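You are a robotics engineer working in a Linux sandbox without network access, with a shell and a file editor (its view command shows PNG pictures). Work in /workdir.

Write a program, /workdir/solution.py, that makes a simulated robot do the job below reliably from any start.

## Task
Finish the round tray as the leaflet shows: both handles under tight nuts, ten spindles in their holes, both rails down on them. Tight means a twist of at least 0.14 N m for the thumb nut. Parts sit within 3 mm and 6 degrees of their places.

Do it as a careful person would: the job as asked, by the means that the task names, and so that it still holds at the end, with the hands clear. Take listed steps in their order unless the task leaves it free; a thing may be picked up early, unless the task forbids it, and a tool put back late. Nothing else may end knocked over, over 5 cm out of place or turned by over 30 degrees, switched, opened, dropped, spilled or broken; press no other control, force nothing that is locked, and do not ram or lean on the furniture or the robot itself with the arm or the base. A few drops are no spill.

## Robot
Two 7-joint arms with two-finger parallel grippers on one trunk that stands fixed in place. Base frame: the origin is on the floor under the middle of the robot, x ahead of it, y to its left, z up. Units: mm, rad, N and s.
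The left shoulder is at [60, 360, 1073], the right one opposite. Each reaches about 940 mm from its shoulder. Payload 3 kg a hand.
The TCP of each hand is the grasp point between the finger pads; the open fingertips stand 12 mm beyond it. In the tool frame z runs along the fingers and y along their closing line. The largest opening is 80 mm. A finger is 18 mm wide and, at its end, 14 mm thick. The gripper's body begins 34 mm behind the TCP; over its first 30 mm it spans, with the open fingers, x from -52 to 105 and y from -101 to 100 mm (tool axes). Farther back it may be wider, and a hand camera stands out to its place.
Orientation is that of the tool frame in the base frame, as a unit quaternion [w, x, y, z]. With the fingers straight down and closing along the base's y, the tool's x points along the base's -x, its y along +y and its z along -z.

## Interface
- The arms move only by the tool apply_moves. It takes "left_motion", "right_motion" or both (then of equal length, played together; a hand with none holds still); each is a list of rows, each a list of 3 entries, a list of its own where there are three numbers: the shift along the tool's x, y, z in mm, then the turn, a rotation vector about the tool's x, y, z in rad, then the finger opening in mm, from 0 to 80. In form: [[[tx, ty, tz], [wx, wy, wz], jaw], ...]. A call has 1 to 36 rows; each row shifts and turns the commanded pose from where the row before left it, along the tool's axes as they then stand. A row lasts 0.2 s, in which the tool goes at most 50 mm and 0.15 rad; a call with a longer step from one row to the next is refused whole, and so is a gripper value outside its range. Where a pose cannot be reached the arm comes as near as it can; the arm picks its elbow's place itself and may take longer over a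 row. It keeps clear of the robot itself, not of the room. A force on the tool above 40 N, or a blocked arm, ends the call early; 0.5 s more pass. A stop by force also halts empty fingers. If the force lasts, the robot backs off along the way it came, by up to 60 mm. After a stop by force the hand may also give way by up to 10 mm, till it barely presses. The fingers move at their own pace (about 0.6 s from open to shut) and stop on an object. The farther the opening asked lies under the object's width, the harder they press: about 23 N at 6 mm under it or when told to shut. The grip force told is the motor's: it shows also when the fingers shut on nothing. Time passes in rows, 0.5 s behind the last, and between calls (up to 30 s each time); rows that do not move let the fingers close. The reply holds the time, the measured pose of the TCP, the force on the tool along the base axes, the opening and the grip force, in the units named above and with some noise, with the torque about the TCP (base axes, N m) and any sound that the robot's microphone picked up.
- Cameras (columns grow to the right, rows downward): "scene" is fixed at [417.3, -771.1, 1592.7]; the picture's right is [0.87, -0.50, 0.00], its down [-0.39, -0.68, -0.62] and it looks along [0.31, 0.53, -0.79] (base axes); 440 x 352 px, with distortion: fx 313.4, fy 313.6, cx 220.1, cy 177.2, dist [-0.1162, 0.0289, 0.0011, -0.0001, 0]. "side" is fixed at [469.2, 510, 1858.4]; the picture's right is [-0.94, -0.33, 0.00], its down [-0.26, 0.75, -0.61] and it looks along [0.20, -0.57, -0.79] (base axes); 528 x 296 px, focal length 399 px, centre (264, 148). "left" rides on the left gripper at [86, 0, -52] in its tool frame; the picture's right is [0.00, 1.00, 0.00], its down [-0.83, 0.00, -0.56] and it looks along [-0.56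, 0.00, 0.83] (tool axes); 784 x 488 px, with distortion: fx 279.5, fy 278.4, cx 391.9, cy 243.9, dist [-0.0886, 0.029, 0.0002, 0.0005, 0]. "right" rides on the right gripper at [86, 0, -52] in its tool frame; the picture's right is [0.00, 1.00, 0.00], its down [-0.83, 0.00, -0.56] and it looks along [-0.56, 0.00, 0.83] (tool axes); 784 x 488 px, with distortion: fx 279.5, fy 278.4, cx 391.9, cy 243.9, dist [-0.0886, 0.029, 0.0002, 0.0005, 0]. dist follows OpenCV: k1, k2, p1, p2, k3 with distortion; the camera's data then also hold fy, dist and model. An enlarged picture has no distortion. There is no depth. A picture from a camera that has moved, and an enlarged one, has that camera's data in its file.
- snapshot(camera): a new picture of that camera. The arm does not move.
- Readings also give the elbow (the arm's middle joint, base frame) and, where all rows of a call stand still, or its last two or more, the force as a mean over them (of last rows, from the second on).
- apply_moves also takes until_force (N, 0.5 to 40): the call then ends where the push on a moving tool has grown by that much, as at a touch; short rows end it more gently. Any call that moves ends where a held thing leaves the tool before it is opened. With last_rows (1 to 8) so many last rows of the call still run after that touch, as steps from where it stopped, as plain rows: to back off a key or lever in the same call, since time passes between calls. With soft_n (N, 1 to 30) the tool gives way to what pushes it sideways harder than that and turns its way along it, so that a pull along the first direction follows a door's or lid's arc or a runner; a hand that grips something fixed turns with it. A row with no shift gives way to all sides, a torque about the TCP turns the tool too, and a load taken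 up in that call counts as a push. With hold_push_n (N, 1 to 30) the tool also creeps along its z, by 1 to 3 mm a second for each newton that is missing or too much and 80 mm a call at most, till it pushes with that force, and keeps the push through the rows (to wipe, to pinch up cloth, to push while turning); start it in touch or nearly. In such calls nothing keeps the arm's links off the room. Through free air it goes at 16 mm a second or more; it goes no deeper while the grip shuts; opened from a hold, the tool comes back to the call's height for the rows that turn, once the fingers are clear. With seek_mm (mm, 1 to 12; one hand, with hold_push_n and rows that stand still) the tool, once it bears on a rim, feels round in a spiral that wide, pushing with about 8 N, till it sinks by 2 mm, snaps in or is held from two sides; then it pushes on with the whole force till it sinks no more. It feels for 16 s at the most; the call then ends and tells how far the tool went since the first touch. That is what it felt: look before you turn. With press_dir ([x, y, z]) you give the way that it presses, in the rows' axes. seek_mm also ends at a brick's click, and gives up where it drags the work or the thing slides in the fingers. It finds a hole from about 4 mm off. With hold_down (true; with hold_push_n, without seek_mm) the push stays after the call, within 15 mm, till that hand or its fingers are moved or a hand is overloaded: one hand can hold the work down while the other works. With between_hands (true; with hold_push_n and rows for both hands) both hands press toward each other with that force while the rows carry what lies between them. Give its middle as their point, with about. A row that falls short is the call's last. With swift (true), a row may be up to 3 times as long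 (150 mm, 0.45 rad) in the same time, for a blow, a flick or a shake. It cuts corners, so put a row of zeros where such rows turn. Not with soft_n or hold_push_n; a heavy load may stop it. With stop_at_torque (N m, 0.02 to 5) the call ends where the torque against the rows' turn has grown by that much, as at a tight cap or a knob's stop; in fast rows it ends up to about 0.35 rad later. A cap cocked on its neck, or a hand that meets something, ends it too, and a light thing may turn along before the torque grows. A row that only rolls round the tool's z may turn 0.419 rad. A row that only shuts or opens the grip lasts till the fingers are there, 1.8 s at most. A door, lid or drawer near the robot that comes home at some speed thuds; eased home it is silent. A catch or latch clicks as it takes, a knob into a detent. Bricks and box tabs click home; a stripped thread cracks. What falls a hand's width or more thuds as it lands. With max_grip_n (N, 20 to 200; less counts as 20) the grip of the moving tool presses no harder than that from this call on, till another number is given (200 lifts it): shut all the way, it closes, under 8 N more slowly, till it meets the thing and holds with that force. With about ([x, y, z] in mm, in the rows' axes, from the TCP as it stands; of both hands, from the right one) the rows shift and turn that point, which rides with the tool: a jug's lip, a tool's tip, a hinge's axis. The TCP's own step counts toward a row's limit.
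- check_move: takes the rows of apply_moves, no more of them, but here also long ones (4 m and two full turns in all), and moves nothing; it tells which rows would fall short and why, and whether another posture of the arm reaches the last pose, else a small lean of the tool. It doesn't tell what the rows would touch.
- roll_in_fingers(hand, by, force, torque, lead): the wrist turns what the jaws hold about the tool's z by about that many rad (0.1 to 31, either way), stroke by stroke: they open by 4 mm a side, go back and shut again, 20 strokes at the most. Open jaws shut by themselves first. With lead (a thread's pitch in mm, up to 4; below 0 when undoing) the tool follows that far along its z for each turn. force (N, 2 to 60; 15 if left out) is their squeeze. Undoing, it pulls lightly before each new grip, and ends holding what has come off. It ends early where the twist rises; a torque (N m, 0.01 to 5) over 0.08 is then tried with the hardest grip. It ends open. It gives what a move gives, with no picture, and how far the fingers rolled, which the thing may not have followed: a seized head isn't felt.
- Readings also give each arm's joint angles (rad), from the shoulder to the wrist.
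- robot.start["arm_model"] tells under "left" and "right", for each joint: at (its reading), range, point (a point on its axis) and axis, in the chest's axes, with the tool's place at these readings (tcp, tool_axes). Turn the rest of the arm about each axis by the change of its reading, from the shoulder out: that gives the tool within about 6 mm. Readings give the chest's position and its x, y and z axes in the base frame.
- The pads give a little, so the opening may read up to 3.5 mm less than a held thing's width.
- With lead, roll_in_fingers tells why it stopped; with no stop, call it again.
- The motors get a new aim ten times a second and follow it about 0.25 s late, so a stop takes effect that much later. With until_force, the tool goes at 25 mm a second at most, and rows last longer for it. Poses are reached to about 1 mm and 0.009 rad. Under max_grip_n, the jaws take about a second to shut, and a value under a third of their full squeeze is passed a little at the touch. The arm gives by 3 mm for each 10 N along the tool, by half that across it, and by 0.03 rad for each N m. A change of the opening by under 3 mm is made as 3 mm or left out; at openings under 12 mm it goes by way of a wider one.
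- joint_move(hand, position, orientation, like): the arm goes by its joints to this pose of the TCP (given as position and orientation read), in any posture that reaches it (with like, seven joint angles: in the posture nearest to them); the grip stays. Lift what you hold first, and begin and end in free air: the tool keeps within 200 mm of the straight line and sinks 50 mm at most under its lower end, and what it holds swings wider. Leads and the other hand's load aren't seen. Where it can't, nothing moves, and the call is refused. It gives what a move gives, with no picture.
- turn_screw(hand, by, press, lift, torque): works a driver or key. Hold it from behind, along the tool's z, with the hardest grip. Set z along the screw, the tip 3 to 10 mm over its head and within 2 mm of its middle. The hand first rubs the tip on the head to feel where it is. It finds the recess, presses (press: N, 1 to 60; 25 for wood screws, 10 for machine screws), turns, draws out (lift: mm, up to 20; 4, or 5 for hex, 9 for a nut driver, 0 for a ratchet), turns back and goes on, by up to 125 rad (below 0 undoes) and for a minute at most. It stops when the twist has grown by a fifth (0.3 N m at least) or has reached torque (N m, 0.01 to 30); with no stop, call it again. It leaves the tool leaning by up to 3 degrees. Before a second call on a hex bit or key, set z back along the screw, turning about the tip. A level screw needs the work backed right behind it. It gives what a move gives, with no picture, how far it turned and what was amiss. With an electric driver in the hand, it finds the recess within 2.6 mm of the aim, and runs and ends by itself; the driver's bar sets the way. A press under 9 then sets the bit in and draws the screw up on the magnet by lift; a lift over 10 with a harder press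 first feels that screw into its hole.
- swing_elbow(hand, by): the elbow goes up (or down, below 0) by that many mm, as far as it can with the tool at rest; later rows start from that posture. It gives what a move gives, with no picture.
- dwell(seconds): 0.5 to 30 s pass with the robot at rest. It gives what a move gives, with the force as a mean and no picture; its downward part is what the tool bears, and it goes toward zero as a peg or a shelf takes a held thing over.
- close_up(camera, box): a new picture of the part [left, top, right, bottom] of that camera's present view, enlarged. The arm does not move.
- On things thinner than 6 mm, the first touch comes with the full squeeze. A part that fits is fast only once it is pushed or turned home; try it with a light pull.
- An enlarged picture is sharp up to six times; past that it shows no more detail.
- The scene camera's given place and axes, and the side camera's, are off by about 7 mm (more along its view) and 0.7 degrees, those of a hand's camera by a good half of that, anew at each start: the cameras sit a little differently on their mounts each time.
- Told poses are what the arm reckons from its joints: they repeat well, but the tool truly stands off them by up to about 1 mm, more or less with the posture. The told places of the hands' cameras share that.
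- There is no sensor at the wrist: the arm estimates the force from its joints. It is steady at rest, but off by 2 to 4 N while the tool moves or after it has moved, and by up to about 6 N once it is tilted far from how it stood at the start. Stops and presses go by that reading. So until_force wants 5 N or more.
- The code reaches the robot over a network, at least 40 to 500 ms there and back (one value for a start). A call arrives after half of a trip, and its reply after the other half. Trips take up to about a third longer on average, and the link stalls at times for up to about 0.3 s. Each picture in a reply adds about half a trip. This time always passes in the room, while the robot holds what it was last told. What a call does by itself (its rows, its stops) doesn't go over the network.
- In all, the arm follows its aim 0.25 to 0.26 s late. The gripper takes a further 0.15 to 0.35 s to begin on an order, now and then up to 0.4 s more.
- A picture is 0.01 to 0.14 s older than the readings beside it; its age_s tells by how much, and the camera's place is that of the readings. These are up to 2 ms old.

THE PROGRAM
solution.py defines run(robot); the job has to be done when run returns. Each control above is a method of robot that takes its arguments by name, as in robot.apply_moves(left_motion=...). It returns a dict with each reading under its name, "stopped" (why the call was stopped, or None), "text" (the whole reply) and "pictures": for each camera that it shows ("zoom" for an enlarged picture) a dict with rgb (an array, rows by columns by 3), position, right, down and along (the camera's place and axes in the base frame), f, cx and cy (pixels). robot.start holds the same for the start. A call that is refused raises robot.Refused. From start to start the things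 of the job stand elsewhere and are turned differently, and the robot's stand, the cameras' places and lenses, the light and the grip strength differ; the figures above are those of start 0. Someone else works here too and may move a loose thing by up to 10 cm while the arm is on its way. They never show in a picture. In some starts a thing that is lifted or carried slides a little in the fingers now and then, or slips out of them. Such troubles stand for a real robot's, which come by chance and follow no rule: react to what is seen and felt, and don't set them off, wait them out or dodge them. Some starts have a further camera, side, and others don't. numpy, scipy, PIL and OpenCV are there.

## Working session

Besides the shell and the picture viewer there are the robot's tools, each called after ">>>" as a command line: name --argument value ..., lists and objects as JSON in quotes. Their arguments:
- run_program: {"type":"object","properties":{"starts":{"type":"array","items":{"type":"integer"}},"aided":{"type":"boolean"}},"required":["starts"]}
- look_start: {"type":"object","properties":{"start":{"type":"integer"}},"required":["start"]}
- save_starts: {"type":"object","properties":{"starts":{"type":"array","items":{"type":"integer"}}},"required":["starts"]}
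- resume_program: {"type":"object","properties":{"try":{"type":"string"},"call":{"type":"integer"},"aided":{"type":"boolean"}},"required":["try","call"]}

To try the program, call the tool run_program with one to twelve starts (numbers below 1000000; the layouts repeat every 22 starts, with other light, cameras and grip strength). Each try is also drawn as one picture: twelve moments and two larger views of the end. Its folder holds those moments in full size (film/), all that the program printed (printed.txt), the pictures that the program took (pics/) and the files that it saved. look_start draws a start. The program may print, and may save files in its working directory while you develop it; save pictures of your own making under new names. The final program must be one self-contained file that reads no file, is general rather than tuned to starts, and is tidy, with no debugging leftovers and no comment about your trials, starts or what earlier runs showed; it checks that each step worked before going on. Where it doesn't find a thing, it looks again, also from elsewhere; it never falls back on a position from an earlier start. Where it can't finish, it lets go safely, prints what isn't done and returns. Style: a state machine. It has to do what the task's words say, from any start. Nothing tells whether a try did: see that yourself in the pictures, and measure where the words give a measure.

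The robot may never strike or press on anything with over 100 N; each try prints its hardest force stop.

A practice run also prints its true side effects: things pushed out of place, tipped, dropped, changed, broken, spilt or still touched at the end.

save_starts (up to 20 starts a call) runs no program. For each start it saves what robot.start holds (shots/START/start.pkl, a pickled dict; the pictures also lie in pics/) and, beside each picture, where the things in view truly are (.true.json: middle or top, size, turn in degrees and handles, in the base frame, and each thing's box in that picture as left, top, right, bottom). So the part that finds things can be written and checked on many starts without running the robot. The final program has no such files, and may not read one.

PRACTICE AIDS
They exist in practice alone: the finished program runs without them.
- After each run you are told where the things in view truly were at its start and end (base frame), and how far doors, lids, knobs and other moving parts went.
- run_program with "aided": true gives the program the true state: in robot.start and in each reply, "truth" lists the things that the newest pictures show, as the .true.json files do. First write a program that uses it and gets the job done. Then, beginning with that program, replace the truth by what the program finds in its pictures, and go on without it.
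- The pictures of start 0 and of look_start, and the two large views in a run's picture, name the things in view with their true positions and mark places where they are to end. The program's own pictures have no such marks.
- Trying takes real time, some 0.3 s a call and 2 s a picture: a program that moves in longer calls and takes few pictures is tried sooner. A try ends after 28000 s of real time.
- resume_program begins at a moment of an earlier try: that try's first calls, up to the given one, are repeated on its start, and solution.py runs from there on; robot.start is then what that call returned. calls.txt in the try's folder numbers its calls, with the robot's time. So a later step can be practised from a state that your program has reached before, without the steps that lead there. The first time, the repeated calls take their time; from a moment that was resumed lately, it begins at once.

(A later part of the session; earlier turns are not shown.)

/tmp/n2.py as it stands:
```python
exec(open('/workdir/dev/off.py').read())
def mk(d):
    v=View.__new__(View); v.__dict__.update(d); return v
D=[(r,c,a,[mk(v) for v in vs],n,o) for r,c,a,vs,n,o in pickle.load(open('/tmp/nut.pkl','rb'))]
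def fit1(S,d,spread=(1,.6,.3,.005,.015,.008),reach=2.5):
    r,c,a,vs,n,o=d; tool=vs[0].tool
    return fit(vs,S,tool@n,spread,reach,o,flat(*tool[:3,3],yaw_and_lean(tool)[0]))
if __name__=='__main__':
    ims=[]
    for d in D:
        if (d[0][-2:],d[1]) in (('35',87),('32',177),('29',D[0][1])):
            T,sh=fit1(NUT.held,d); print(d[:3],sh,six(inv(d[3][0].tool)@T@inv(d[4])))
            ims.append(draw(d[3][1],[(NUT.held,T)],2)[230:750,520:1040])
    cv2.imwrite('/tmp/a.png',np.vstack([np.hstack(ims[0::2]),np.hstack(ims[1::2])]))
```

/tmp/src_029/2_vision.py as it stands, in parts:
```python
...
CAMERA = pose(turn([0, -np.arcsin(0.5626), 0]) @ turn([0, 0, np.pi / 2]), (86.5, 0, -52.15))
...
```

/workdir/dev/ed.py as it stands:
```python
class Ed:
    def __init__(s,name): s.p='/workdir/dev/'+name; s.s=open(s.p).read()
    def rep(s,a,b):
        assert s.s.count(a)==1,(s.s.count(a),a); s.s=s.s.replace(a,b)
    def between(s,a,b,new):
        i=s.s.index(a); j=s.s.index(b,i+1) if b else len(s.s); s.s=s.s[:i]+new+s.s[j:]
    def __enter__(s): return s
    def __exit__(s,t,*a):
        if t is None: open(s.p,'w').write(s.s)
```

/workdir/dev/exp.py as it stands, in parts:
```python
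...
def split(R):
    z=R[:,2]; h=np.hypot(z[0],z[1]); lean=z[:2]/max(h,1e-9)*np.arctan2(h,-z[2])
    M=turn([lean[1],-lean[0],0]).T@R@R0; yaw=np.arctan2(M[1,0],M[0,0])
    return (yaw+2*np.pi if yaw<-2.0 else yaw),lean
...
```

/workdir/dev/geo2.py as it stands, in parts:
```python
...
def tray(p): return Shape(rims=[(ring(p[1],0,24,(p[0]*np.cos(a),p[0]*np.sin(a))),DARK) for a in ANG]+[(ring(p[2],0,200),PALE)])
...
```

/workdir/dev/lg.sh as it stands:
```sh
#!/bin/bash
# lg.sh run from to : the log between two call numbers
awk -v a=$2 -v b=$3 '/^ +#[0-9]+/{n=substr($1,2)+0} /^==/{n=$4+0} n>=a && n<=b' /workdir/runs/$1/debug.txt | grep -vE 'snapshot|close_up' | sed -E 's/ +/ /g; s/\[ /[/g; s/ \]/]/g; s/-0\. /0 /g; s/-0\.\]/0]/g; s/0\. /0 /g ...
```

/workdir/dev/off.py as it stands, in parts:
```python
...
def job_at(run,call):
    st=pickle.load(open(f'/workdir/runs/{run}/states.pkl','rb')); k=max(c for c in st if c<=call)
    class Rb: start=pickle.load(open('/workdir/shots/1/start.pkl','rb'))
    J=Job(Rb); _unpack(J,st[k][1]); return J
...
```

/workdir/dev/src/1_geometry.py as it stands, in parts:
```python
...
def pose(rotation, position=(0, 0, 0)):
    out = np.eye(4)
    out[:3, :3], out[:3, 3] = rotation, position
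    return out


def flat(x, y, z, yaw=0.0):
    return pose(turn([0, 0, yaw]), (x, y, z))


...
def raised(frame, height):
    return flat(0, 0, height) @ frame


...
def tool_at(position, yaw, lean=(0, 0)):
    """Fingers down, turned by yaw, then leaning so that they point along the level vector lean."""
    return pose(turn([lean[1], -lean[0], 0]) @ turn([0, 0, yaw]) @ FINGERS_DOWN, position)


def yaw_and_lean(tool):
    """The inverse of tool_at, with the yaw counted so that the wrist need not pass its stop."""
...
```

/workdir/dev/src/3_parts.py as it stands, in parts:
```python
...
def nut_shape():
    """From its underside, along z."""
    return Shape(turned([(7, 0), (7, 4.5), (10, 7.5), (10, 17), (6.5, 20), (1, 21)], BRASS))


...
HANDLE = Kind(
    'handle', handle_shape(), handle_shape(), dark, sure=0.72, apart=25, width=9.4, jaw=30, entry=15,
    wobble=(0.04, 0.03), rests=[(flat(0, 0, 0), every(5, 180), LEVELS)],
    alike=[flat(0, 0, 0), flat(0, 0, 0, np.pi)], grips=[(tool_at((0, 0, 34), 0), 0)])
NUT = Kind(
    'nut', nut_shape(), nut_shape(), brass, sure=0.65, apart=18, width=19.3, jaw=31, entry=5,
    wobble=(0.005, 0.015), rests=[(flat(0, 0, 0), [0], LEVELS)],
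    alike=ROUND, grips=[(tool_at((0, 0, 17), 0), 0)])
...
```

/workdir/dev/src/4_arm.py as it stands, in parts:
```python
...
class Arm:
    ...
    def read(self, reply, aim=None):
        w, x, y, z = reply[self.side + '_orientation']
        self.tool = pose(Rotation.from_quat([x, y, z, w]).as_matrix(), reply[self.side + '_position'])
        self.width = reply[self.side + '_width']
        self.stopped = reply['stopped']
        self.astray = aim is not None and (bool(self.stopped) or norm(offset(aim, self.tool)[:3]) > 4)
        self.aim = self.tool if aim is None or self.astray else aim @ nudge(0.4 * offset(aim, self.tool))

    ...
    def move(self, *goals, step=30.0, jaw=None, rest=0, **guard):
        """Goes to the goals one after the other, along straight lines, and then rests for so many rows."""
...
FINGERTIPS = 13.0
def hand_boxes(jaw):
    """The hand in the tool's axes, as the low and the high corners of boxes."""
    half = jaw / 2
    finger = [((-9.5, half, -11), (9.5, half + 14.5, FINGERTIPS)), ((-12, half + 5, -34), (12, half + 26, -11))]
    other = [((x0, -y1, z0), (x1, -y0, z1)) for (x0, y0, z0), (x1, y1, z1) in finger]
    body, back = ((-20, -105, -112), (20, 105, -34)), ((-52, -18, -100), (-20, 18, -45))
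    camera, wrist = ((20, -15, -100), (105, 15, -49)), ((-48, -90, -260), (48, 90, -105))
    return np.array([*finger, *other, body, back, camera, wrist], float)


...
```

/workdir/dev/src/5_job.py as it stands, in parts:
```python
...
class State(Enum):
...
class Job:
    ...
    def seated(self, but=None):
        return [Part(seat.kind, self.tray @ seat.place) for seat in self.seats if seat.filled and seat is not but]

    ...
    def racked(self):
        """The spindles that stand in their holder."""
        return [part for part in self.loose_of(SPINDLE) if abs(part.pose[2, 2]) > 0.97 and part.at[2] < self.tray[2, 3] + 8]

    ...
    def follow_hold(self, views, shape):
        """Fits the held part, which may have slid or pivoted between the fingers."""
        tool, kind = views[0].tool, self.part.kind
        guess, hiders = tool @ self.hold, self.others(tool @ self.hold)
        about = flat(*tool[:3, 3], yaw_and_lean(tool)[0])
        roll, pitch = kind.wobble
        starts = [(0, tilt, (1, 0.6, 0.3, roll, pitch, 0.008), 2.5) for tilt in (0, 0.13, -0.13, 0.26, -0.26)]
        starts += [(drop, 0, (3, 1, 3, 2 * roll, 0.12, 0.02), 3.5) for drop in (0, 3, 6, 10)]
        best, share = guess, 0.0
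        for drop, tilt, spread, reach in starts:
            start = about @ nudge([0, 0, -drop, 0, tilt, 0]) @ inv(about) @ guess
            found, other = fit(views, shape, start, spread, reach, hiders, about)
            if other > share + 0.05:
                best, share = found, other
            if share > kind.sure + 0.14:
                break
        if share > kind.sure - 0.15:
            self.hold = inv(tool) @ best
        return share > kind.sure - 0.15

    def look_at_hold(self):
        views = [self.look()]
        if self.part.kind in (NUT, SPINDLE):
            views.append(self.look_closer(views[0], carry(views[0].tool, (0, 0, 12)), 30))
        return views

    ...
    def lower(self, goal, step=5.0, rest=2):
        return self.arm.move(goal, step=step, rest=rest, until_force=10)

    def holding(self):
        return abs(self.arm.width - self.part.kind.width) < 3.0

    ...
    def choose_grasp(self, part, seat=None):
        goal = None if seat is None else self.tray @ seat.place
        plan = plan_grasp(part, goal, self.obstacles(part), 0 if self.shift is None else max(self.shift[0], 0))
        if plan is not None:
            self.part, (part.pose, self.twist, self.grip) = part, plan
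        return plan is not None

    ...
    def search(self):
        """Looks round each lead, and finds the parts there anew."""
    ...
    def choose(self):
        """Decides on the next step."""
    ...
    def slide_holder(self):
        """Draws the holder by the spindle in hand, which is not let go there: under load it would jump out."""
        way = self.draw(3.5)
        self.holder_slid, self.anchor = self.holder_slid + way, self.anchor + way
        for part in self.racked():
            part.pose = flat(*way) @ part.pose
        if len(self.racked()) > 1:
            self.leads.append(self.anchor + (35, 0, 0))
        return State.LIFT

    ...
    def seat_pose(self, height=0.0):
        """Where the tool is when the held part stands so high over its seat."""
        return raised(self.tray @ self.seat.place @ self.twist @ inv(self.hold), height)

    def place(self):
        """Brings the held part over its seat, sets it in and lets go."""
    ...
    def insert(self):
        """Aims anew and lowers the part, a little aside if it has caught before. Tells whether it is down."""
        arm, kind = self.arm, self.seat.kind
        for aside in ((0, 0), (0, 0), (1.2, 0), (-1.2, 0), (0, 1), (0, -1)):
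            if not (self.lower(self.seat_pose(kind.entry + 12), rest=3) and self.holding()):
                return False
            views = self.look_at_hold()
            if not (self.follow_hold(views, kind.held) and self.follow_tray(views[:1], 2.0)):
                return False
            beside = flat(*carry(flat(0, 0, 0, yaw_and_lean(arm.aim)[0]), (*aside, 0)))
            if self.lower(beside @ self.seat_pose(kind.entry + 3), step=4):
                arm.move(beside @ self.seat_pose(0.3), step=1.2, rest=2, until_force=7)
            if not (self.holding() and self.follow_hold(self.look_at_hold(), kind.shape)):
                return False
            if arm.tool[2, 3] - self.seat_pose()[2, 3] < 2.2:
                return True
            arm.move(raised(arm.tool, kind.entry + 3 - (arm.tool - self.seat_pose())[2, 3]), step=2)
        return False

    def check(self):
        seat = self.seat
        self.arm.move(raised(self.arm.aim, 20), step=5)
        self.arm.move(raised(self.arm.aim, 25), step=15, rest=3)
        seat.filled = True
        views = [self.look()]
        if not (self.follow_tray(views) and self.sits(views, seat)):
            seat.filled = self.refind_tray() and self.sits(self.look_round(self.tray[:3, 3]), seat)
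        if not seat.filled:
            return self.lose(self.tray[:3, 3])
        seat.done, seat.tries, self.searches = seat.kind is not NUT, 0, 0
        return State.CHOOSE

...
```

```bash
cd /workdir; python3 /tmp/n4.py "[[(7.1,0),(7.1,5),(10.3,8),(10.3,17.5),(6.5,20.3),(1,21)],[(7,0),(7,5),(10.3,8.2),(10.3,18),(6.5,20.4),(1,21)]]" > /tmp/o0 & python3 /tmp/n4.py "[[(7.2,0),(7.2,5),(10.3,7.8),(10.3,17.2),(7,20),(1,21)],[(7.25,0),(7.25,5),(10.35,8),(10.35,17.5),(6.7,20.3),(1,21)]]" > /tmp/o1; wait; cat /tmp/o0 /tmp/o1
```

```text
[(7.1, 0), (7.1, 5), (10.3, 8), (10.3, 17.5), (6.5, 20.3), (1, 21)]
  held [ 1.   -0.33  0.17  0.03  1.   -1.21  0.12  0.63] [0.02 0.44 0.2  0.07 0.02 0.43 0.29 0.37]
    side 0:-0.00 1:-0.06
    end 0:+0.24 8:+0.06 17:-0.05 18:-0.05 19:-0.03 20:+0.07
  seat [ 0.93  0.07 -0.01 -0.54  0.93  0.96  0.05 -1.34] [0.03 0.06 0.14 0.3  0.02 0.46 0.17 0.41]
    side 8:-0.16 9:+0.05 10:+0.06 11:+0.05 12:+0.05 13:+0.06 14:+0.06 15:+0.07 16:+0.06 17:-0.07 18:-0.07
    end 17:+0.01 18:+0.01
[(7, 0), (7, 5), (10.3, 8.2), (10.3, 18), (6.5, 20.4), (1, 21)]
  held [ 0.86 -0.55  0.18  0.01  0.9  -1.38  0.12  0.64] [0.04 0.43 0.2  0.07 0.04 0.38 0.28 0.4 ]
    side 0:+0.03 1:-0.03
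    end 0:+0.19 8:+0.06 18:-0.33 19:-0.10 20:+0.08
  seat [ 0.92  0.06 -0.   -1.04  0.93  1.09  0.04 -2.  ] [0.04 0.05 0.14 0.3  0.02 0.52 0.17 0.45]
    side 8:-0.23 9:+0.01 10:+0.05 11:+0.05 12:+0.05 13:+0.06 14:+0.06 15:+0.06 16:+0.05 17:-0.00 18:-0.07
    end 18:+0.01
[(7.2, 0), (7.2, 5), (10.3, 7.8), (10.3, 17.2), (7, 20), (1, 21)]
  held [ 1.   -0.22  0.15  0.01  1.   -0.58  0.11  0.33] [0.02 0.42 0.19 0.08 0.02 0.41 0.26 0.36]
    side 0:-0.04 1:-0.10 8:-0.06
    end 0:+0.25 8:+0.02 17:+0.14 18:+0.12 19:+0.03 20:+0.02
  seat [ 0.93  0.07 -0.01 -0.25  0.94  0.93  0.05 -0.98] [0.03 0.06 0.15 0.29 0.02 0.45 0.17 0.4 ]
    side 8:-0.15 9:+0.05 10:+0.04 11:+0.05 12:+0.06 13:+0.06 14:+0.06 15:+0.07 16:+0.01 17:-0.07
    end 17:+0.01
[(7.25, 0), (7.25, 5), (10.35, 8), (10.35, 17.5), (6.7, 20.3), (1, 21)]
  held [ 1.   -0.31  0.11 -0.01  1.   -0.79  0.09  0.28] [0.02 0.42 0.22 0.08 0.02 0.42 0.29 0.38]
    side 0:-0.06 1:-0.12
    end 0:+0.14 8:+0.03 17:+0.01 18:+0.01 19:-0.02 20:+0.03
  seat [ 0.92  0.07  0.   -0.63  0.93  1.26  0.04 -1.64] [0.04 0.07 0.15 0.3  0.02 0.53 0.18 0.44]
    side 8:-0.22 9:+0.02 10:+0.01 11:+0.02 12:+0.02 13:+0.01 14:+0.02 15:+0.02 16:-0.00 17:-0.09 18:-0.09
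    end 17:+0.01 18:+0.01
```

```bash
cd /workdir; python3 /tmp/n4.py "[[(7.3,0),(6.9,2.5),(6.9,5),(10.15,7.7),(10.15,17.3),(6.8,20.1),(1,21)]]" > /tmp/o0 & python3 /tmp/n4.py "[[(7.35,0),(7,2),(7,4.5),(10.2,7.5),(10.2,17.2),(7,20),(1,21)]]" > /tmp/o1; wait; cat /tmp/o0 /tmp/o1
```

```text
[(7.3, 0), (6.9, 2.5), (6.9, 5), (10.15, 7.7), (10.15, 17.3), (6.8, 20.1), (1, 21)]
  held [ 0.99 -0.16  0.18  0.02  1.   -0.74  0.1   0.4 ] [0.02 0.43 0.17 0.07 0.02 0.39 0.24 0.34]
    side 0:-0.18 8:-0.01
    end 0:+0.13 8:+0.06 17:+0.13 18:+0.10 19:+0.03 20:+0.03
  seat [ 0.94  0.    0.05 -0.09  0.94  0.18  0.08 -0.2 ] [0.02 0.04 0.15 0.29 0.02 0.32 0.17 0.35]
    side 8:-0.05 9:+0.16 10:+0.15 11:+0.17 12:+0.16 13:+0.17 14:+0.17 15:+0.16 16:+0.13 17:-0.01
    end 17:+0.00
[(7.35, 0), (7, 2), (7, 4.5), (10.2, 7.5), (10.2, 17.2), (7, 20), (1, 21)]
  held [ 1.   -0.13  0.09 -0.01  1.   -0.16  0.08  0.09] [0.03 0.41 0.21 0.08 0.02 0.38 0.24 0.32]
    side 0:-0.12 7:-0.04 8:-0.04
    end 0:+0.19 7:-0.01 8:-0.01 17:+0.23 18:+0.20 19:+0.08 20:+0.01
  seat [ 0.93  0.04  0.04 -0.08  0.93  0.56  0.07 -0.5 ] [0.02 0.05 0.14 0.29 0.02 0.37 0.17 0.34]
    side 7:-0.11 8:-0.11 9:+0.13 10:+0.12 11:+0.13 12:+0.14 13:+0.13 14:+0.13 15:+0.13 16:+0.08 17:-0.03
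    end 17:+0.00 20:+0.11
```

```bash
cd /workdir; python3 - <<'E'
exec(open('/workdir/dev/ed.py').read())
with Ed('src/3_parts.py') as e:
    e.rep("[(7, 0), (7, 4.5), (10, 7.5), (10, 17), (6.5, 20), (1, 21)]","[(7.3, 0), (7, 2), (7, 4.5), (10.2, 7.5), (10.2, 17.3), (7, 20), (1, 21)]")
E
cat > /tmp/s4.py <<'E'
import re,glob,numpy as np,sys
for f in sorted(glob.glob(f'/workdir/runs/{sys.argv[1]}_start*/debug.txt')):
    out=[];cur=None;grp=[];n=0
    for l in list(open(f))+['==']:
        m=re.search(r'fit (\w+)-held v\d r[\d.]+ ([\d.]+) \[(.*?)\] d \[(.*?)\]',l)
        if m: grp.append((float(m[2]),np.array(m[3].split(),float),np.array(m[4].split(),float),m[1])); continue
        if grp:
            g0=grp[0][1]-grp[0][2][:3]; best=grp[0]
            for g in grp[1:]:
                if g[0]>best[0]+.05: best=g
            d=best[1]-g0
            if np.linalg.norm(d)>2.0 and best[0]>.6: out.append(f"{best[3]}@{cur}:{d.round(1).tolist()}({best[0]})")
            grp=[]
        m=re.match(r'== PLACE call (\d+)',l)
        if m: cur=m[1]; n+=1
    print(f.split('/')[-2],n,*out)
E
python3 /tmp/s4.py '0[23][0-9]'
```

```text
024_start0 4
024_start1 4 handle@43:[0.3, -0.4, -8.3](0.96) nut@112:[0.5, 2.0, 0.4](0.8)
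025_start0 6 nut@234:[2.0, -1.1, 1.0](0.96) nut@451:[1.6, -1.0, 1.6](0.9)
025_start2 3
026_start0 0
027_start0 0
028_start0 0
029_start0 16 nut@318:[2.0, -0.7, 0.7](0.76) nut@414:[2.0, -0.6, 0.8](0.91)
029_start2 7 spindle@524:[-0.2, -0.3, -2.1](0.8)
029_start3 18 nut@289:[2.1, -0.7, 0.6](0.8)
029_start4 7 handle@43:[0.6, -0.2, -5.9](0.94) nut@295:[1.5, -0.6, 1.3](0.85) spindle@498:[-0.2, -1.4, -1.5](0.92)
029_start5 7
029_start6 4
030_start5 0
031_start5 0
032_start0 0
033_start0 3 spindle@46:[-0.9, 2.6, 0.1](0.76)
033_start5 3 spindle@46:[-0.9, 1.8, 0.3](0.98) spindle@105:[0.2, -2.2, 0.0](0.77)
034_start29 18 nut@294:[2.5, -1.0, 1.1](0.87)
034_start30 4 handle@65:[0.6, 0.3, -13.7](0.9) handle@65:[1.5, 0.0, -1.6](0.95)
034_start31 17
034_start32 18 nut@177:[-2.8, -0.9, 1.6](0.92) nut@177:[4.4, 1.7, 0.3](0.79) nut@339:[2.7, -0.8, 1.6](0.73)
034_start33 18
034_start34 3
034_start35 17 handle@43:[0.4, -0.4, -3.6](0.9) nut@87:[-3.2, -0.2, 2.2](0.91) nut@308:[2.2, 1.0, 0.2](0.8) nut@431:[2.3, -1.0, 1.2](0.88)
034_start36 3 nut@87:[2.0, 0.6, 0.3](0.81)
035_start29 10
035_start31 1
035_start32 4 spindle@193:[-1.4, -3.1, 0.3](0.72)
035_start33 10
035_start35 11
035_start36 10 spindle@235:[-0.3, -0.3, 2.0](0.99) spindle@280:[-0.2, -0.5, -2.9](0.97) spindle@635:[-0.2, -2.3, 0.1](0.96)
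036_start29 1
036_start31 4
036_start33 4
036_start36 4
```

```bash
cd /workdir; dev/lg.sh 034_start30 58 82 140 | grep -v marks; dev/lg.sh 024_start1 42 48 140 | grep -v marks;  dev/lg.sh 034_start35 42 48 140 | grep -v marks
```

```text
 #58 t132 n27 [778. -653.5 866.9] y-0.01 [-0.01 0] f [0.4 0.7 -0.2] w 30.2 
 fit handle v1 r4.0 0.92 [776. -653.8 727.6] d [-0.6 0 -0.3 0 0 0]
 #60 t136 n17 [777.1 -654.2 791.8] y-0.01 [0 0] f [-0.4 1.3 0.9] w 30.2 
 fit handle v1 r4.0 0.98 [776.2 -653.3 728.1] d [0.2 0.4 0.5 0 0 0]
 #62 t138 n2 [776.4 -653.4 782.7] y-0.01 [0.01 0] f [-0.2 1.2 0.4] w 30.2 
 #63 t140 n8 [776.5 -653.4 762.1] y-0.01 [0.01 0] f [-0.6 0.9 1.1] w 30.2 
 #64 t142 n2 [776.8 -653.2 761.9] y-0.01 [0 0] f [-0.1 1.1 0.9] w 9.7 g41 
== LIFT call 64 t142 cpu21 right handle try1
 #65 t143 n5 [776.7 -653.4 777.4] y-0.01 [0 0] f [0.6 -0.2 0.6] w 8.9 g41 
== PLACE call 65 t143 cpu21 right handle try1
 #66 t145 n5 [776.4 -653.4 865.3] y-0.01 [0 0] f [0.8 0.8 -0.9] w 8.9 g41 
 #67 t148 n12 [764.2 -393.5 866.6] y-0.04 [0 0] f [-0.7 0.3 -1.4] w 8.9 g41 
 fit handle-held v1 r2.5 0.21 [762.7 -393.4 832.6] d [-1. -0.2 0 0.4 0.7 0.1]
 fit handle-held v1 r2.5 0.22 [760.9 -394. 832.8] d [1.6 -0.9 -0.1 -0.9 -1.1 0.2]
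 fit handle-held v1 r2.5 0.15 [769.3 -393.1 832.9] d [1.3 0.3 0.1 0.3 -1. 0]
 fit handle-held v1 r2.5 0.16 [755.5 -393.7 833.8] d [0.5 -0.7 0 -0.1 0 0.1]
 fit handle-held v1 r2.5 0.29 [772.2 -393.5 833.5] d [-0.2 0.1 -0.1 0 0.2 0]
 fit handle-held v1 r3.5 0.60 [763.9 -393.2 825.3] d [0.2 0.1 -7.3 0.4 -8.1 -0.2]
 fit handle-held v1 r3.5 0.82 [764.3 -392.9 820.4] d [0.6 0.3 -9.2 0.2 -3.6 0]
 fit handle-held v1 r3.5 0.90 [764.3 -392.9 818.9] d [0.6 0.3 -7.7 0.2 -2.3 0]
 fit tray v1 r4.0 0.99 [766.9 -271.7 758.7] d [-1.1 0.3 -0.1 0 0 0]
 #69 t151 n10 [764.8 -394. 833.4] y-0.04 [-0.04 0] f [-0.7 0.5 -0.1] w 8.9 g41 
 fit handle-held v1 r2.5 0.87 [762.4 -393.1 785.7] d [0.1 0 -0.1 0 -0.2 0]
 fit tray v1 r2.0 0.99 [766.6 -271.3 758.8] d [-0.4 0.3 0 0 0 -0.1]
 #71 t153 n5 [764.2 -393.1 824.] y-0.04 [-0.04 0] f [-0.3 0.7 1.5] w 8.9 g41 
 #72 t157 n17 [764.3 -393.5 808.6] y-0.04 [-0.05 -0.01] f [-2. 1. 5.9] w 8.9 g41 
 fit handle-held v1 r2.5 0.84 [763.7 -393. 760.6] d [1.5 0 -0.2 -0.1 -1.7 0]
 fit handle-held v1 r2.5 0.45 [757.5 -391.8 761.3] d [1.5 0.9 -0.1 1. -1. -0.1]
 fit handle-held v1 r2.5 0.60 [765.2 -393.2 760.7] d [-3.1 0 -0.2 -0.3 2.5 0.1]
 fit handle-held v1 r2.5 0.41 [751. -392.8 762.7] d [1. -0.3 -0.2 0.5 -0.7 0.1]
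 fit handle-held v1 r2.5 0.39 [774. -393.2 761.8] d [-0.4 0.2 0 0.3 0.3 -0.1]
 fit handle-held v1 r3.5 0.95 [763.7 -393. 759.2] d [1.6 0 -1.5 0 -0.8 0]
 #74 t159 n2 [764.3 -393.5 808.6] y-0.04 [-0.05 -0.01] f [0.2 1.2 2.9] w 8.9 g41 
 #75 t160 n2 [764.1 -393.5 807.5] y-0.04 [-0.05 -0.01] f [0.9 1.1 1.6] w 30.0 
== CHECK call 75 t160 cpu22 right handle try1
 #76 t162 n4 [764.1 -393.4 827.6] y-0.04 [-0.05 -0.01] f [0 0.2 0] w 30.0 
 #77 t163 n5 [764.2 -393.4 852.9] y-0.04 [-0.05 -0.01] f [0.5 -0.3 0.2] w 30.0 
 fit tray v1 r3.0 0.99 [766.7 -271.6 759.1] d [0.2 -0.2 0.3 0 0 0.1]
 fit handle v1 r4.0 0.93 [763.8 -393.3 758.7] d [1.2 0.2 -0.4 -0.1 -0.3 -0.1]
== CHOOSE call 78 t163 cpu22 right handle try0
== SEARCH call 78 t163 cpu22 near left nut try0
 #79 t164 n1 [764.1 -393.6 866.5] y-0.04 [-0.05 -0.01] f [0.5 -0.8 -0.5] w 30.0 
 #80 t169 n17 [696.4 8.4 948.2] y-1.04 [0 0] f [-0.3 0 -0.3] w 79.9 
 #82 t173 n16 [696.9 8. 948.4] y0.53 [0 0] f [0.9 0.4 0] w 79.9 
 #42 t102 n2 [739.9 -654.2 763.8] y0.13 [0 0] f [-0.5 -1.1 -0.2] w 9.3 
 #43 t104 n5 [739.7 -654.1 778.7] y0.13 [0 0] f [0 0.7 -4.3] w 9.3 
== PLACE call 43 t104 cpu22 left handle try1
 #44 t105 n5 [739.6 -654.2 866.7] y0.13 [0 0] f [-0.9 0.1 -3.2] w 9.3 
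 #45 t111 n27 [765.9 -144.6 865.8] y3.14 [0 0] f [-0.7 1.4 -2.9] w 9.3 
 fit handle-held v1 r2.0 0.41 [767.4 -145.8 831.6] d [1.3 -0.9 -0.1 -1. -0.1 -0.2]
 fit handle-held v1 r3.5 0.86 [766.3 -145.3 827.7] d [0.1 -0.4 -3.9 0.3 4.3 -0.2]
 fit handle-held v1 r3.5 0.86 [766.3 -145.3 827.7] d [0.1 -0.4 -1. 0.3 4.2 -0.1]
 fit handle-held v1 r3.5 0.96 [766.4 -145.3 823.4] d [0.2 -0.4 -2.3 0.1 -0.3 -0.1]
 fit handle-held v1 r3.5 0.96 [766.4 -145.3 823.4] d [0.2 -0.4 1.7 0.1 -0.3 -0.1]
 fit tray v1 r4.0 1.00 [764.3 -266. 759.6] d [-0.8 0 0.3 0 0 0]
 #47 t115 n11 [765.4 -143.6 828.2] y3.14 [-0.01 -0.01] f [-0.8 0.8 -1.4] w 9.3 
 fit handle-held v1 r2.0 0.98 [765.3 -144.4 785.5] d [0 0 0 -0.1 0 0]
 fit tray v1 r2.0 0.99 [764.5 -266.2 759.7] d [0.2 -0.3 0.1 0 0 -0.1]
 #42 t103 n2 [778.8 -603.7 762.8] y0.01 [0 0] f [-0.3 -0.8 1.] w 9.5 g23 
== LIFT call 42 t103 cpu20 left handle try1
 #43 t105 n5 [778.2 -603.6 777.8] y0.01 [0 0] f [0.1 -0.3 0] w 9.5 g23 
== PLACE call 43 t105 cpu20 left handle try1
 #44 t106 n5 [778.5 -604. 866.7] y0.01 [0 0] f [-0.7 0.5 -1.3] w 9.5 g23 
 #45 t112 n27 [775.3 -148.5 867.1] y3.11 [0 0] f [0.8 0.5 -0.7] w 9.5 g23 
 fit handle-held v1 r2.5 0.74 [775.9 -148.2 833.4] d [0.6 -0.4 -0.2 0.1 1.6 -0.1]
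 fit handle-held v1 r2.5 0.35 [778.9 -147.5 833.7] d [-0.7 0.5 -0.1 1.6 1. 0]
 fit handle-held v1 r2.5 0.50 [772.6 -148.1 833.7] d [1.8 -0.4 -0.1 0 -1.9 -0.1]
 fit handle-held v1 r2.5 0.37 [783. -146.7 834.5] d [-0.9 1.5 -0.1 2.8 0.9 0.2]
 fit handle-held v1 r2.5 0.28 [766.9 -148.4 834.7] d [0.3 -0.8 0 -1.2 -0.3 -0.1]
 fit handle-held v1 r3.5 0.90 [775.7 -148.2 830] d [0.5 -0.4 -3.5 0.1 0 0]
 fit tray v1 r4.0 1.00 [769.6 -270.7 760] d [-1.6 -0.1 0 0 0 0]
 #47 t116 n12 [773.2 -147.9 824.1] y3.12 [0.01 -0.01] f [0.6 0 -0.8] w 9.5 g23 
 fit handle-held v1 r2.5 0.93 [773.6 -148.3 786.9] d [-0.1 -0.1 0 -0.2 -0.1 0.1]
 fit tray v1 r2.0 0.99 [769.4 -271.1 760.2] d [-0.2 -0.4 0.1 0 0 0.1]
```

```bash
cd /workdir; python3 - <<'E'
exec(open('/workdir/dev/ed.py').read())
with Ed('src/3_parts.py') as e:
    e.rep("width=9.4, jaw=30, entry=15,","width=9.4, jaw=26, entry=15,")
    e.rep("grips=[(tool_at((0, 0, 34), 0), 0)])","grips=[(tool_at((0, 0, 26.5), 0), 0)])")
    e.rep("jaw=31, entry=5,","jaw=31, entry=4.8,")
with Ed('src/4_arm.py') as e:
    e.rep("""    finger = [((-9.5, half, -11), (9.5, half + 14.5, FINGERTIPS)), ((-12, half + 5, -34), (12, half + 26, -11))]
""","""    finger = [((-9.5, half, -11), (9.5, half + 14.5, FINGERTIPS)), ((-11, half + 5, -18), (11, half + 22, -11)),
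              ((-12, half + 5, -34), (12, half + 26, -18))]
""")
with Ed('src/5_job.py') as e:
    e.rep("for drop in (0, 3, 6, 10)]","for drop in (0, 3, 6, 10, 14, 18)]")
    e.between("""            if self.lower(beside @ self.seat_pose(kind.entry + 3), step=4):""","""    def check(self):""",'''            if (self.lower(beside @ self.seat_pose(kind.entry + 3), step=4)
                    and arm.move(beside @ self.seat_pose(2), step=1.2, until_force=7)):
                arm.move(raised(arm.aim, -7), step=0.4, until_force=5)
            touching = bool(arm.stopped)
            if not (self.holding() and self.follow_hold(self.look_at_hold(), kind.shape)):
                return False
            left = (arm.tool - self.seat_pose())[2, 3]
            if left < 2.2 and touching:
                return True
            arm.move(raised(arm.tool, kind.entry + 3 - left), step=2)
            if kind is NUT and abs(left - kind.entry) < 3:
                # How high it has caught tells better than its size how far it is from the camera.
                sight = self.hold[:3, 3] - CAMERA[:3, 3]
                self.hold = flat(*sight * (left - kind.entry) / sight[2]) @ self.hold
        return False

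''')
    e.rep('''        """Aims anew and lowers the part, a little aside if it has caught before. Tells whether it is down."""''',
'''        """Aims anew and lowers the part, a little aside if it has caught before. Tells whether it is down.

        It must be felt to bear on its seat: a spindle that falls the last millimetre may bounce out."""''')
    e.rep('''        """Draws the holder by the spindle in hand, which is not let go there: under load it would jump out."""''','''        """Draws the holder by the spindle in hand, which is then lifted out of it."""''')
E
cat > /tmp/p1.py <<'E'
exec(open('/workdir/dev/off.py').read())
for s in (29,31,32,33,35,36):
    run=f'034_start{s}'; J=job_at(run,35); T=J.tray; J.leads=[]; out=[]
    for seat in J.seats:
        for _ in range(3):
            st=J.choose()
            if st is State.SLIDE_TRAY:
                ok=[(J.choose_grasp(h),) and J.choose_grasp(h) and round(float(norm(yaw_and_lean(h.pose@J.grip)[1])),2) for h in J.seated() if h.kind is HANDLE]
                out.append(f'slide{ok}'); J.tray=flat(*J.shift)@J.tray; J.tray_slid=J.tray_slid+J.shift
            else: break
        if st is not State.PICK: out.append(f'{seat.name}:{st}'); break
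        if J.shift is not None:
            J.holder_slid=J.holder_slid+J.shift; J.anchor=J.anchor+J.shift
            for p in J.racked(): p.pose=flat(*J.shift)@p.pose
        b=J.tray@seat.place@J.twist@J.grip
        out.append('%s%.2f'%(seat.kind.name[0],norm(yaw_and_lean(b)[1])))
        J.loose.remove(J.part); seat.filled=seat.done=True
    print(s,*out)
E
python3 /tmp/p1.py; python3 dev/build.py dev
```

```text
29 h0.00 h0.00 n0.00 n0.00 slide[0.0, 0.0] n0.00 n0.00 s0.12 s0.30 s0.12 s0.06 s0.00 r0.00 slide[0.0, 0.0] s0.00 s0.00 s0.00 s0.00 s0.36 r0.00
31 h0.00 h0.00 n0.00 n0.00 slide[0.0, 0.0] n0.00 n0.00 s0.12 s0.30 s0.12 s0.06 s0.00 r0.00 slide[0.0, 0.0] s0.00 s0.00 s0.00 s0.00 s0.36 r0.00
32 h0.00 h0.00 n0.00 n0.00 slide[0.0, 0.0] n0.00 n0.00 s0.12 s0.30 s0.12 s0.06 s0.00 r0.00 slide[0.0, 0.0] s0.00 s0.00 s0.00 s0.00 s0.36 r0.00
33 h0.00 h0.00 n0.00 n0.00 slide[0.0, 0.0] n0.00 n0.00 s0.12 s0.30 s0.12 s0.06 s0.00 r0.00 slide[0.0, 0.0] s0.00 s0.00 s0.00 s0.00 s0.36 r0.00
35 h0.00 h0.00 n0.00 n0.00 slide[0.0, 0.0] n0.00 n0.00 s0.12 s0.30 s0.12 s0.06 s0.00 r0.00 slide[0.0, 0.0] s0.00 s0.00 s0.00 s0.00 s0.36 r0.00
36 h0.00 h0.00 n0.00 n0.00 slide[0.0, 0.0] n0.00 n0.00 s0.18 s0.30 s0.12 s0.06 s0.00 r0.00 slide[0.0, 0.0] s0.00 s0.00 s0.00 s0.00 s0.36 r0.00
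```

```bash
cd /workdir && ls runs | tail -5 && wc -l dev/src/*.py && cat dev/src/1_geometry.py dev/src/2_vision.py
```

```text
035_start36
036_start29
036_start31
036_start33
036_start36
   88 dev/src/1_geometry.py
  220 dev/src/2_vision.py
  177 dev/src/3_parts.py
  135 dev/src/4_arm.py
  622 dev/src/5_job.py
 1242 total
"""Finishes the round tray in the leaflet's order: handles, nuts, far spindles and rail, near spindles and rail.

The right arm does the work and sees with its hand camera; the left arm keeps out of the way.
Poses are 4 x 4 matrices in the base frame unless said otherwise. Units are mm, rad and N.
"""
from dataclasses import dataclass
from enum import Enum, auto
from itertools import product

import cv2
import numpy as np
from numpy.linalg import inv, norm
from scipy.spatial.transform import Rotation

# ---------------------------------------------------------------- geometry

SHOULDER = np.array([60.0, -360.0, 1073.0])
FINGERS_DOWN = np.diag([-1.0, 1.0, -1.0])
UP = np.array([0.0, 0.0, 1.0])


def turn(vector):
    return Rotation.from_rotvec(vector).as_matrix()


def pose(rotation, position=(0, 0, 0)):
    out = np.eye(4)
    out[:3, :3], out[:3, 3] = rotation, position
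    return out


def flat(x, y, z, yaw=0.0):
    return pose(turn([0, 0, yaw]), (x, y, z))


def nudge(six):
    """The pose given by a shift and a rotation vector."""
    return pose(turn(six[3:]), six[:3])


def offset(start, end):
    """The shift and the rotation vector that lead from one pose to another, in the axes of the first."""
    step = inv(start) @ end
    return np.concatenate([step[:3, 3], Rotation.from_matrix(step[:3, :3]).as_rotvec()])


def carry(frame, points):
    return np.asarray(points, float) @ frame[:3, :3].T + frame[:3, 3]


def raised(frame, height):
    return flat(0, 0, height) @ frame


def heading(frame):
    return np.arctan2(frame[1, 0], frame[0, 0])


def bearing(point):
    """The direction in which a point lies from the right shoulder."""
    return np.arctan2(point[1] - SHOULDER[1], point[0] - SHOULDER[0])


def tool_at(position, yaw, lean=(0, 0)):
    """Fingers down, turned by yaw, then leaning so that they point along the level vector lean."""
    return pose(turn([lean[1], -lean[0], 0]) @ turn([0, 0, yaw]) @ FINGERS_DOWN, position)


def yaw_and_lean(tool):
    """The inverse of tool_at, with the yaw counted so that the wrist need not pass its stop."""
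    along = tool[:3, 2]
    level = max(np.hypot(along[0], along[1]), 1e-9)
    lean = along[:2] / level * np.arctan2(level, -along[2])
    yaw = heading(turn([-lean[1], lean[0], 0]) @ tool[:3, :3] @ FINGERS_DOWN)
    stop = bearing(tool[:3, 3]) - 2.3
    return stop + (yaw - stop) % (2 * np.pi), lean


def ring(radius, z=0.0, count=32, centre=(0, 0)):
    angles = np.arange(count) * 2 * np.pi / count
    return np.column_stack([centre[0] + radius * np.cos(angles), centre[1] + radius * np.sin(angles),
                            np.full(count, float(z))])


def block(xs, ys, zs):
    return np.array(list(product(xs, ys, zs)), float)


# ---------------------------------------------------------------- seeing

CAMERA = pose(turn([0, -np.arcsin(0.5626), 0]) @ turn([0, 0, np.pi / 2]), (86.5, 0, -52.15))


class Shape:
    """Convex solids and level rims. Each has a tone: the mix of red, green and blue that falls at its outline.

    A solid with no tone only hides what is behind it."""

    def __init__(self, solids=(), rims=()):
        self.solids, self.rims = list(solids), list(rims)

    def clouds(self, where):
        return [carry(where, cloud) for cloud, _ in self.solids]


def finger_clouds(opening):
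    """The fingers as convex solids in the tool's axes."""
    half, clouds = opening / 2, []
    for side in (1, -1):
        clouds.append(block((-10, 10), (side * (half - 0.3), side * (half + 15)), (-11, 11.5)))
        clouds.append(np.vstack([block((-10, 10), (side * (half + 6), side * (half + 16)), (-8,)),
                                 block((-12, 12), (side * (half + 12), side * (half + 28)), (-28, -45))]))
    return clouds


class View:
    """A picture of the hand camera. The mount tells how the camera truly sits, against its told place."""

    def __init__(self, picture, mount, opening):
        u, _, vt = np.linalg.svd(np.column_stack([picture[axis] for axis in ('right', 'down', 'along')]))
        self.told = pose(u @ vt, picture['position'])
        self.tool = self.told @ inv(CAMERA)
        self.focal = np.array([picture['f'], picture.get('fy', picture['f'])])
        self.centre = np.array([picture['cx'], picture['cy']])
        self.dist = np.array(picture.get('dist', np.zeros(5)), float)
        self.rgb = np.asarray(picture['rgb'], np.float32)
        self.fingers = [carry(self.tool, cloud) for cloud in finger_clouds(opening)]
        self.remount(mount)

    def remount(self, mount):
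        self.mount = mount
        self.inward = inv(self.told @ nudge(mount))

    def depth(self, points):
        return carry(self.inward, points)[..., 2]

    def project(self, points):
        inside = carry(self.inward, points)
        x, y = (np.clip(inside[..., k] / np.maximum(inside[..., 2], 1.0), -8, 8) for k in (0, 1))
        k1, k2, p1, p2, k3 = self.dist
        r2 = np.minimum(x * x + y * y, 4.0)
        gain = 1 + r2 * (k1 + r2 * (k2 + r2 * k3))
        bent = np.stack([x * gain + 2 * p1 * x * y + p2 * (r2 + 2 * x * x),
                         y * gain + 2 * p2 * x * y + p1 * (r2 + 2 * y * y)], -1)
        return bent * self.focal + self.centre

    def clear_of(self, clouds, margin):
        """A mask that is 1 where none of the convex clouds shows, nor the picture's border."""
        mask = np.zeros(self.rgb.shape[:2], np.uint8)
        mask[3:-3, 3:-3] = 1
        for cloud in clouds:
            cv2.fillConvexPoly(mask, cv2.convexHull((self.project(cloud) * 16).astype(np.int32)), 0, shift=4)
        return cv2.erode(mask, np.ones((2 * margin + 1,) * 2, np.uint8))


def sample(image, pixels, way=cv2.INTER_LINEAR):
    pixels = np.atleast_2d(pixels[..., 0]).astype(np.float32), np.atleast_2d(pixels[..., 1]).astype(np.float32)
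    return cv2.remap(image, *pixels, way, borderMode=cv2.BORDER_CONSTANT)


def lit(mask, pixels):
    return sample(mask, pixels, cv2.INTER_NEAREST)[0] > 0 if len(pixels) else np.zeros(0, bool)


def outline(view, shape, where, spacing=4.0):
    """The points of a shape that lie on its outline in a view, with the outline's normals and tones there."""
    clouds, pieces = shape.clouds(where), []
    beside = view.clear_of(clouds, 0)
    for (cloud, tone), placed in zip(shape.solids, clouds):
        if tone is None:
            continue
        pixels = view.project(placed)
        order = cv2.convexHull(pixels.astype(np.float32), returnPoints=False).ravel()
        sides = pixels[np.roll(order, -1)] - pixels[order]
        lengths = np.maximum(norm(sides, axis=1), 1e-9)
        ends = np.cumsum(lengths)
        marks = np.arange(spacing / 2, min(ends[-1], 4000), spacing)
        side = np.searchsorted(ends, marks)
        share = ((ends[side] - marks) / lengths[side])[:, None]
        points = cloud[order[side]] * share + cloud[np.roll(order, -1)[side]] * (1 - share)
        normals = sides[side, ::-1] * (1, -1) / lengths[side, None]
        pieces.append((points, normals, tone, lit(beside, view.project(carry(where, points)) + 1.5 * normals)))
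    if shape.rims:
        level = shape.rims[0][0][0, 2]
        bare = view.clear_of([c for (own, _), c in zip(shape.solids, clouds) if own[:, 2].min() > level - 0.5], 1)
    for loop, tone in shape.rims:
        pixels = view.project(carry(where, loop))
        along = np.roll(pixels, -1, 0) - np.roll(pixels, 1, 0)
        normals = along[:, ::-1] * (1, -1) / np.maximum(norm(along, axis=1), 1e-9)[:, None]
        pieces.append((loop, normals * np.sign(((pixels - pixels.mean(0)) * normals).sum()), tone, lit(bare, pixels)))
    return [np.vstack(column) for column in zip(*[(points[keep], normals[keep], np.tile(tone, (keep.sum(), 1)))
                                                  for points, normals, tone, keep in pieces])]


def edges(view, pixels, normals, tones, reach):
    """How far along each normal the edge lies at which the tone falls, and whether there is one."""
    step = max(0.4, reach / 16)
    half = int(np.ceil(reach / step)) + 3
    offsets = np.arange(-half, half + 1) * step
    across = normals[:, ::-1] * (1, -1)
    lines = pixels[:, None] + offsets[None, :, None] * normals[:, None]
    last = np.array(view.rgb.shape[1::-1]) - 2.5
    colour = sum(sample(view.rgb, np.clip(lines + shift * across[:, None], 1.5, last), cv2.INTER_CUBIC)
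                 for shift in (-1, 0, 1)) / 3
    level = (colour * tones[:, None]).sum(2)
    fall = (level[:, :-4] + level[:, 1:-3] - level[:, 3:-1] - level[:, 4:]) / (6 * step)
    offsets = offsets[2:-2]
    peak = (fall[:, 1:-1] >= fall[:, :-2]) & (fall[:, 1:-1] > fall[:, 2:])
    merit = peak * fall[:, 1:-1] * (1 - 0.5 * (offsets[1:-1] / (reach + step)) ** 2)
    best, rows = merit.argmax(1) + 1, np.arange(len(pixels))
    before, top, after = (fall[rows, best + k] for k in (-1, 0, 1))
    between = np.clip(0.5 * (before - after) / np.minimum(before - 2 * top + after, -1e-6), -1, 1)
    return offsets[best] + step * between, merit.max(1) > 0.6 + 0.012 * colour.mean(2).max(1)


def fit(views, shape, guess, spread, reach=3.0, hiders=(), about=None, play=None):
    """Moves the guess till the shape's outline lies on the edges, which are sought within reach mm at first.

    The spread tells how far it may shift along and turn about the axes of the pose about (else: level axes).
    With play, the views' mount is moved too. Returns the pose and the share of the outline that is borne out."""
    about = flat(*guess[:3, 3]) if about is None else about
    local = inv(about) @ guess
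    spread = np.maximum(np.concatenate([spread, () if play is None else play]), 1e-6)
    change, share, mount = np.zeros(len(spread)), 0.0, views[0].mount
    masks = [view.clear_of([*view.fingers, *hiders], 2) for view in views]

    def placed(values):
        if play is not None:
            for view in views:
                view.remount(mount + values[6:])
        return about @ nudge(values[:6]) @ local

    def misses(values):
        where = placed(values)
        return np.concatenate([(view.project(carry(where, points)) * normals).sum(1) - edge
                               for view, points, normals, edge in seen])

    for span in [*np.geomspace(reach, 0.6, 6), 0.6]:
        where, seen, found, width = placed(change), [], [], []
        for view, mask in zip(views, masks):
            points, normals, tones = outline(view, shape, where)
            pixels, depths = view.project(carry(where, points)), view.depth(carry(where, points))
            keep = lit(mask, pixels) & (depths > 20)
            if keep.sum() >= 6:
                band = max(span * view.focal[0] / np.median(depths[keep]), 1.5)
                offsets, clear = edges(view, pixels[keep], normals[keep], tones[keep], band)
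                seen.append((view, points[keep], normals[keep], (pixels * normals).sum(1)[keep] + offsets))
                found.append(clear)
                width.append(np.full(len(clear), band))
        if not seen:
            return guess, 0.0
        found, width, miss = np.concatenate(found), np.concatenate(width), misses(change)
        slope = np.column_stack([(misses(change + 1e-4 * unit) - miss) / 1e-4 for unit in np.eye(len(change))])
        step = np.zeros(len(change))
        for softness in (1.0, 0.5, 0.3, 0.3):
            weight = found / (1 + ((miss + slope @ step) / (softness * width)) ** 2) ** 2 / (0.8 * width) ** 2
            step = np.linalg.solve(slope.T @ (slope * weight[:, None]) + np.diag(spread ** -2.0),
                                   -slope.T @ (weight * miss) - change / spread ** 2)
        change = change + step
        share = float(np.mean(found & (abs(miss + slope @ step) < 0.6 * width)))
    return placed(change), share


class Cuts:
    """Level cuts through the room round a point, each telling how much the views show of a tint there."""

    def __init__(self, views, tint, middle, half, pitch):
        self.pitch, self.made = pitch, {}
        steps = np.arange(-half, half + pitch, pitch)
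        self.grid = np.stack(np.meshgrid(middle[0] + steps, middle[1] + steps, indexing='ij'), -1)
        self.sources = [(view, tint(view.rgb).astype(np.float32), view.clear_of(view.fingers, 3)) for view in views]

    def cut(self, z):
        z = 2 * round(z / 2)
        if z not in self.made:
            points = np.dstack([self.grid, np.full(self.grid.shape[:2], z)])
            total, weights = 0.0, 0.0
            for view, image, mask in self.sources:
                pixels, rays = view.project(points), points - view.told[:3, 3]
                steep = np.clip(-rays[..., 2] / norm(rays, axis=-1) - 0.45, 0, 0.3)
                weight = sample(mask, pixels, cv2.INTER_NEAREST) * steep
                total, weights = total + weight * sample(image, pixels), weights + weight
            self.made[z] = (total / np.maximum(weights, 0.15)).astype(np.float32)
        return self.made[z]

    def mean_at(self, points):
        """For each place of the grid, the mean tint at these points, whose x and y count from that place."""
        size, total = len(self.grid), np.zeros(self.grid.shape[:2], np.float32)
        for x, y, z in points:
            i, j = round(x / self.pitch), round(y / self.pitch)
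            total[max(-i, 0):size - max(i, 0), max(-j, 0):size - max(j, 0)] += \
                self.cut(z)[max(i, 0):size - max(-i, 0), max(j, 0):size - max(-j, 0)]
        return total / len(points)

    def matches(self, stencils, least, apart):
        """The places where a stencil fits, best first. A stencil is a pose, points within it and points round it."""
        best, which = np.zeros(self.grid.shape[:2], np.float32), np.zeros(self.grid.shape[:2], int)
        for index, (frame, within, around) in enumerate(stencils):
            score = self.mean_at(carry(frame, within)) - self.mean_at(carry(frame, around))
            which[score > best] = index
            best = np.maximum(best, score)
        smooth = cv2.GaussianBlur(best, (0, 0), 1.5) * (best > least)
        while smooth.any():
            spot = np.unravel_index(smooth.argmax(), best.shape)
            yield flat(*self.grid[spot], 0) @ stencils[which[spot]][0], best[spot]
            smooth[norm(self.grid - self.grid[spot], axis=-1) < apart] = 0
```

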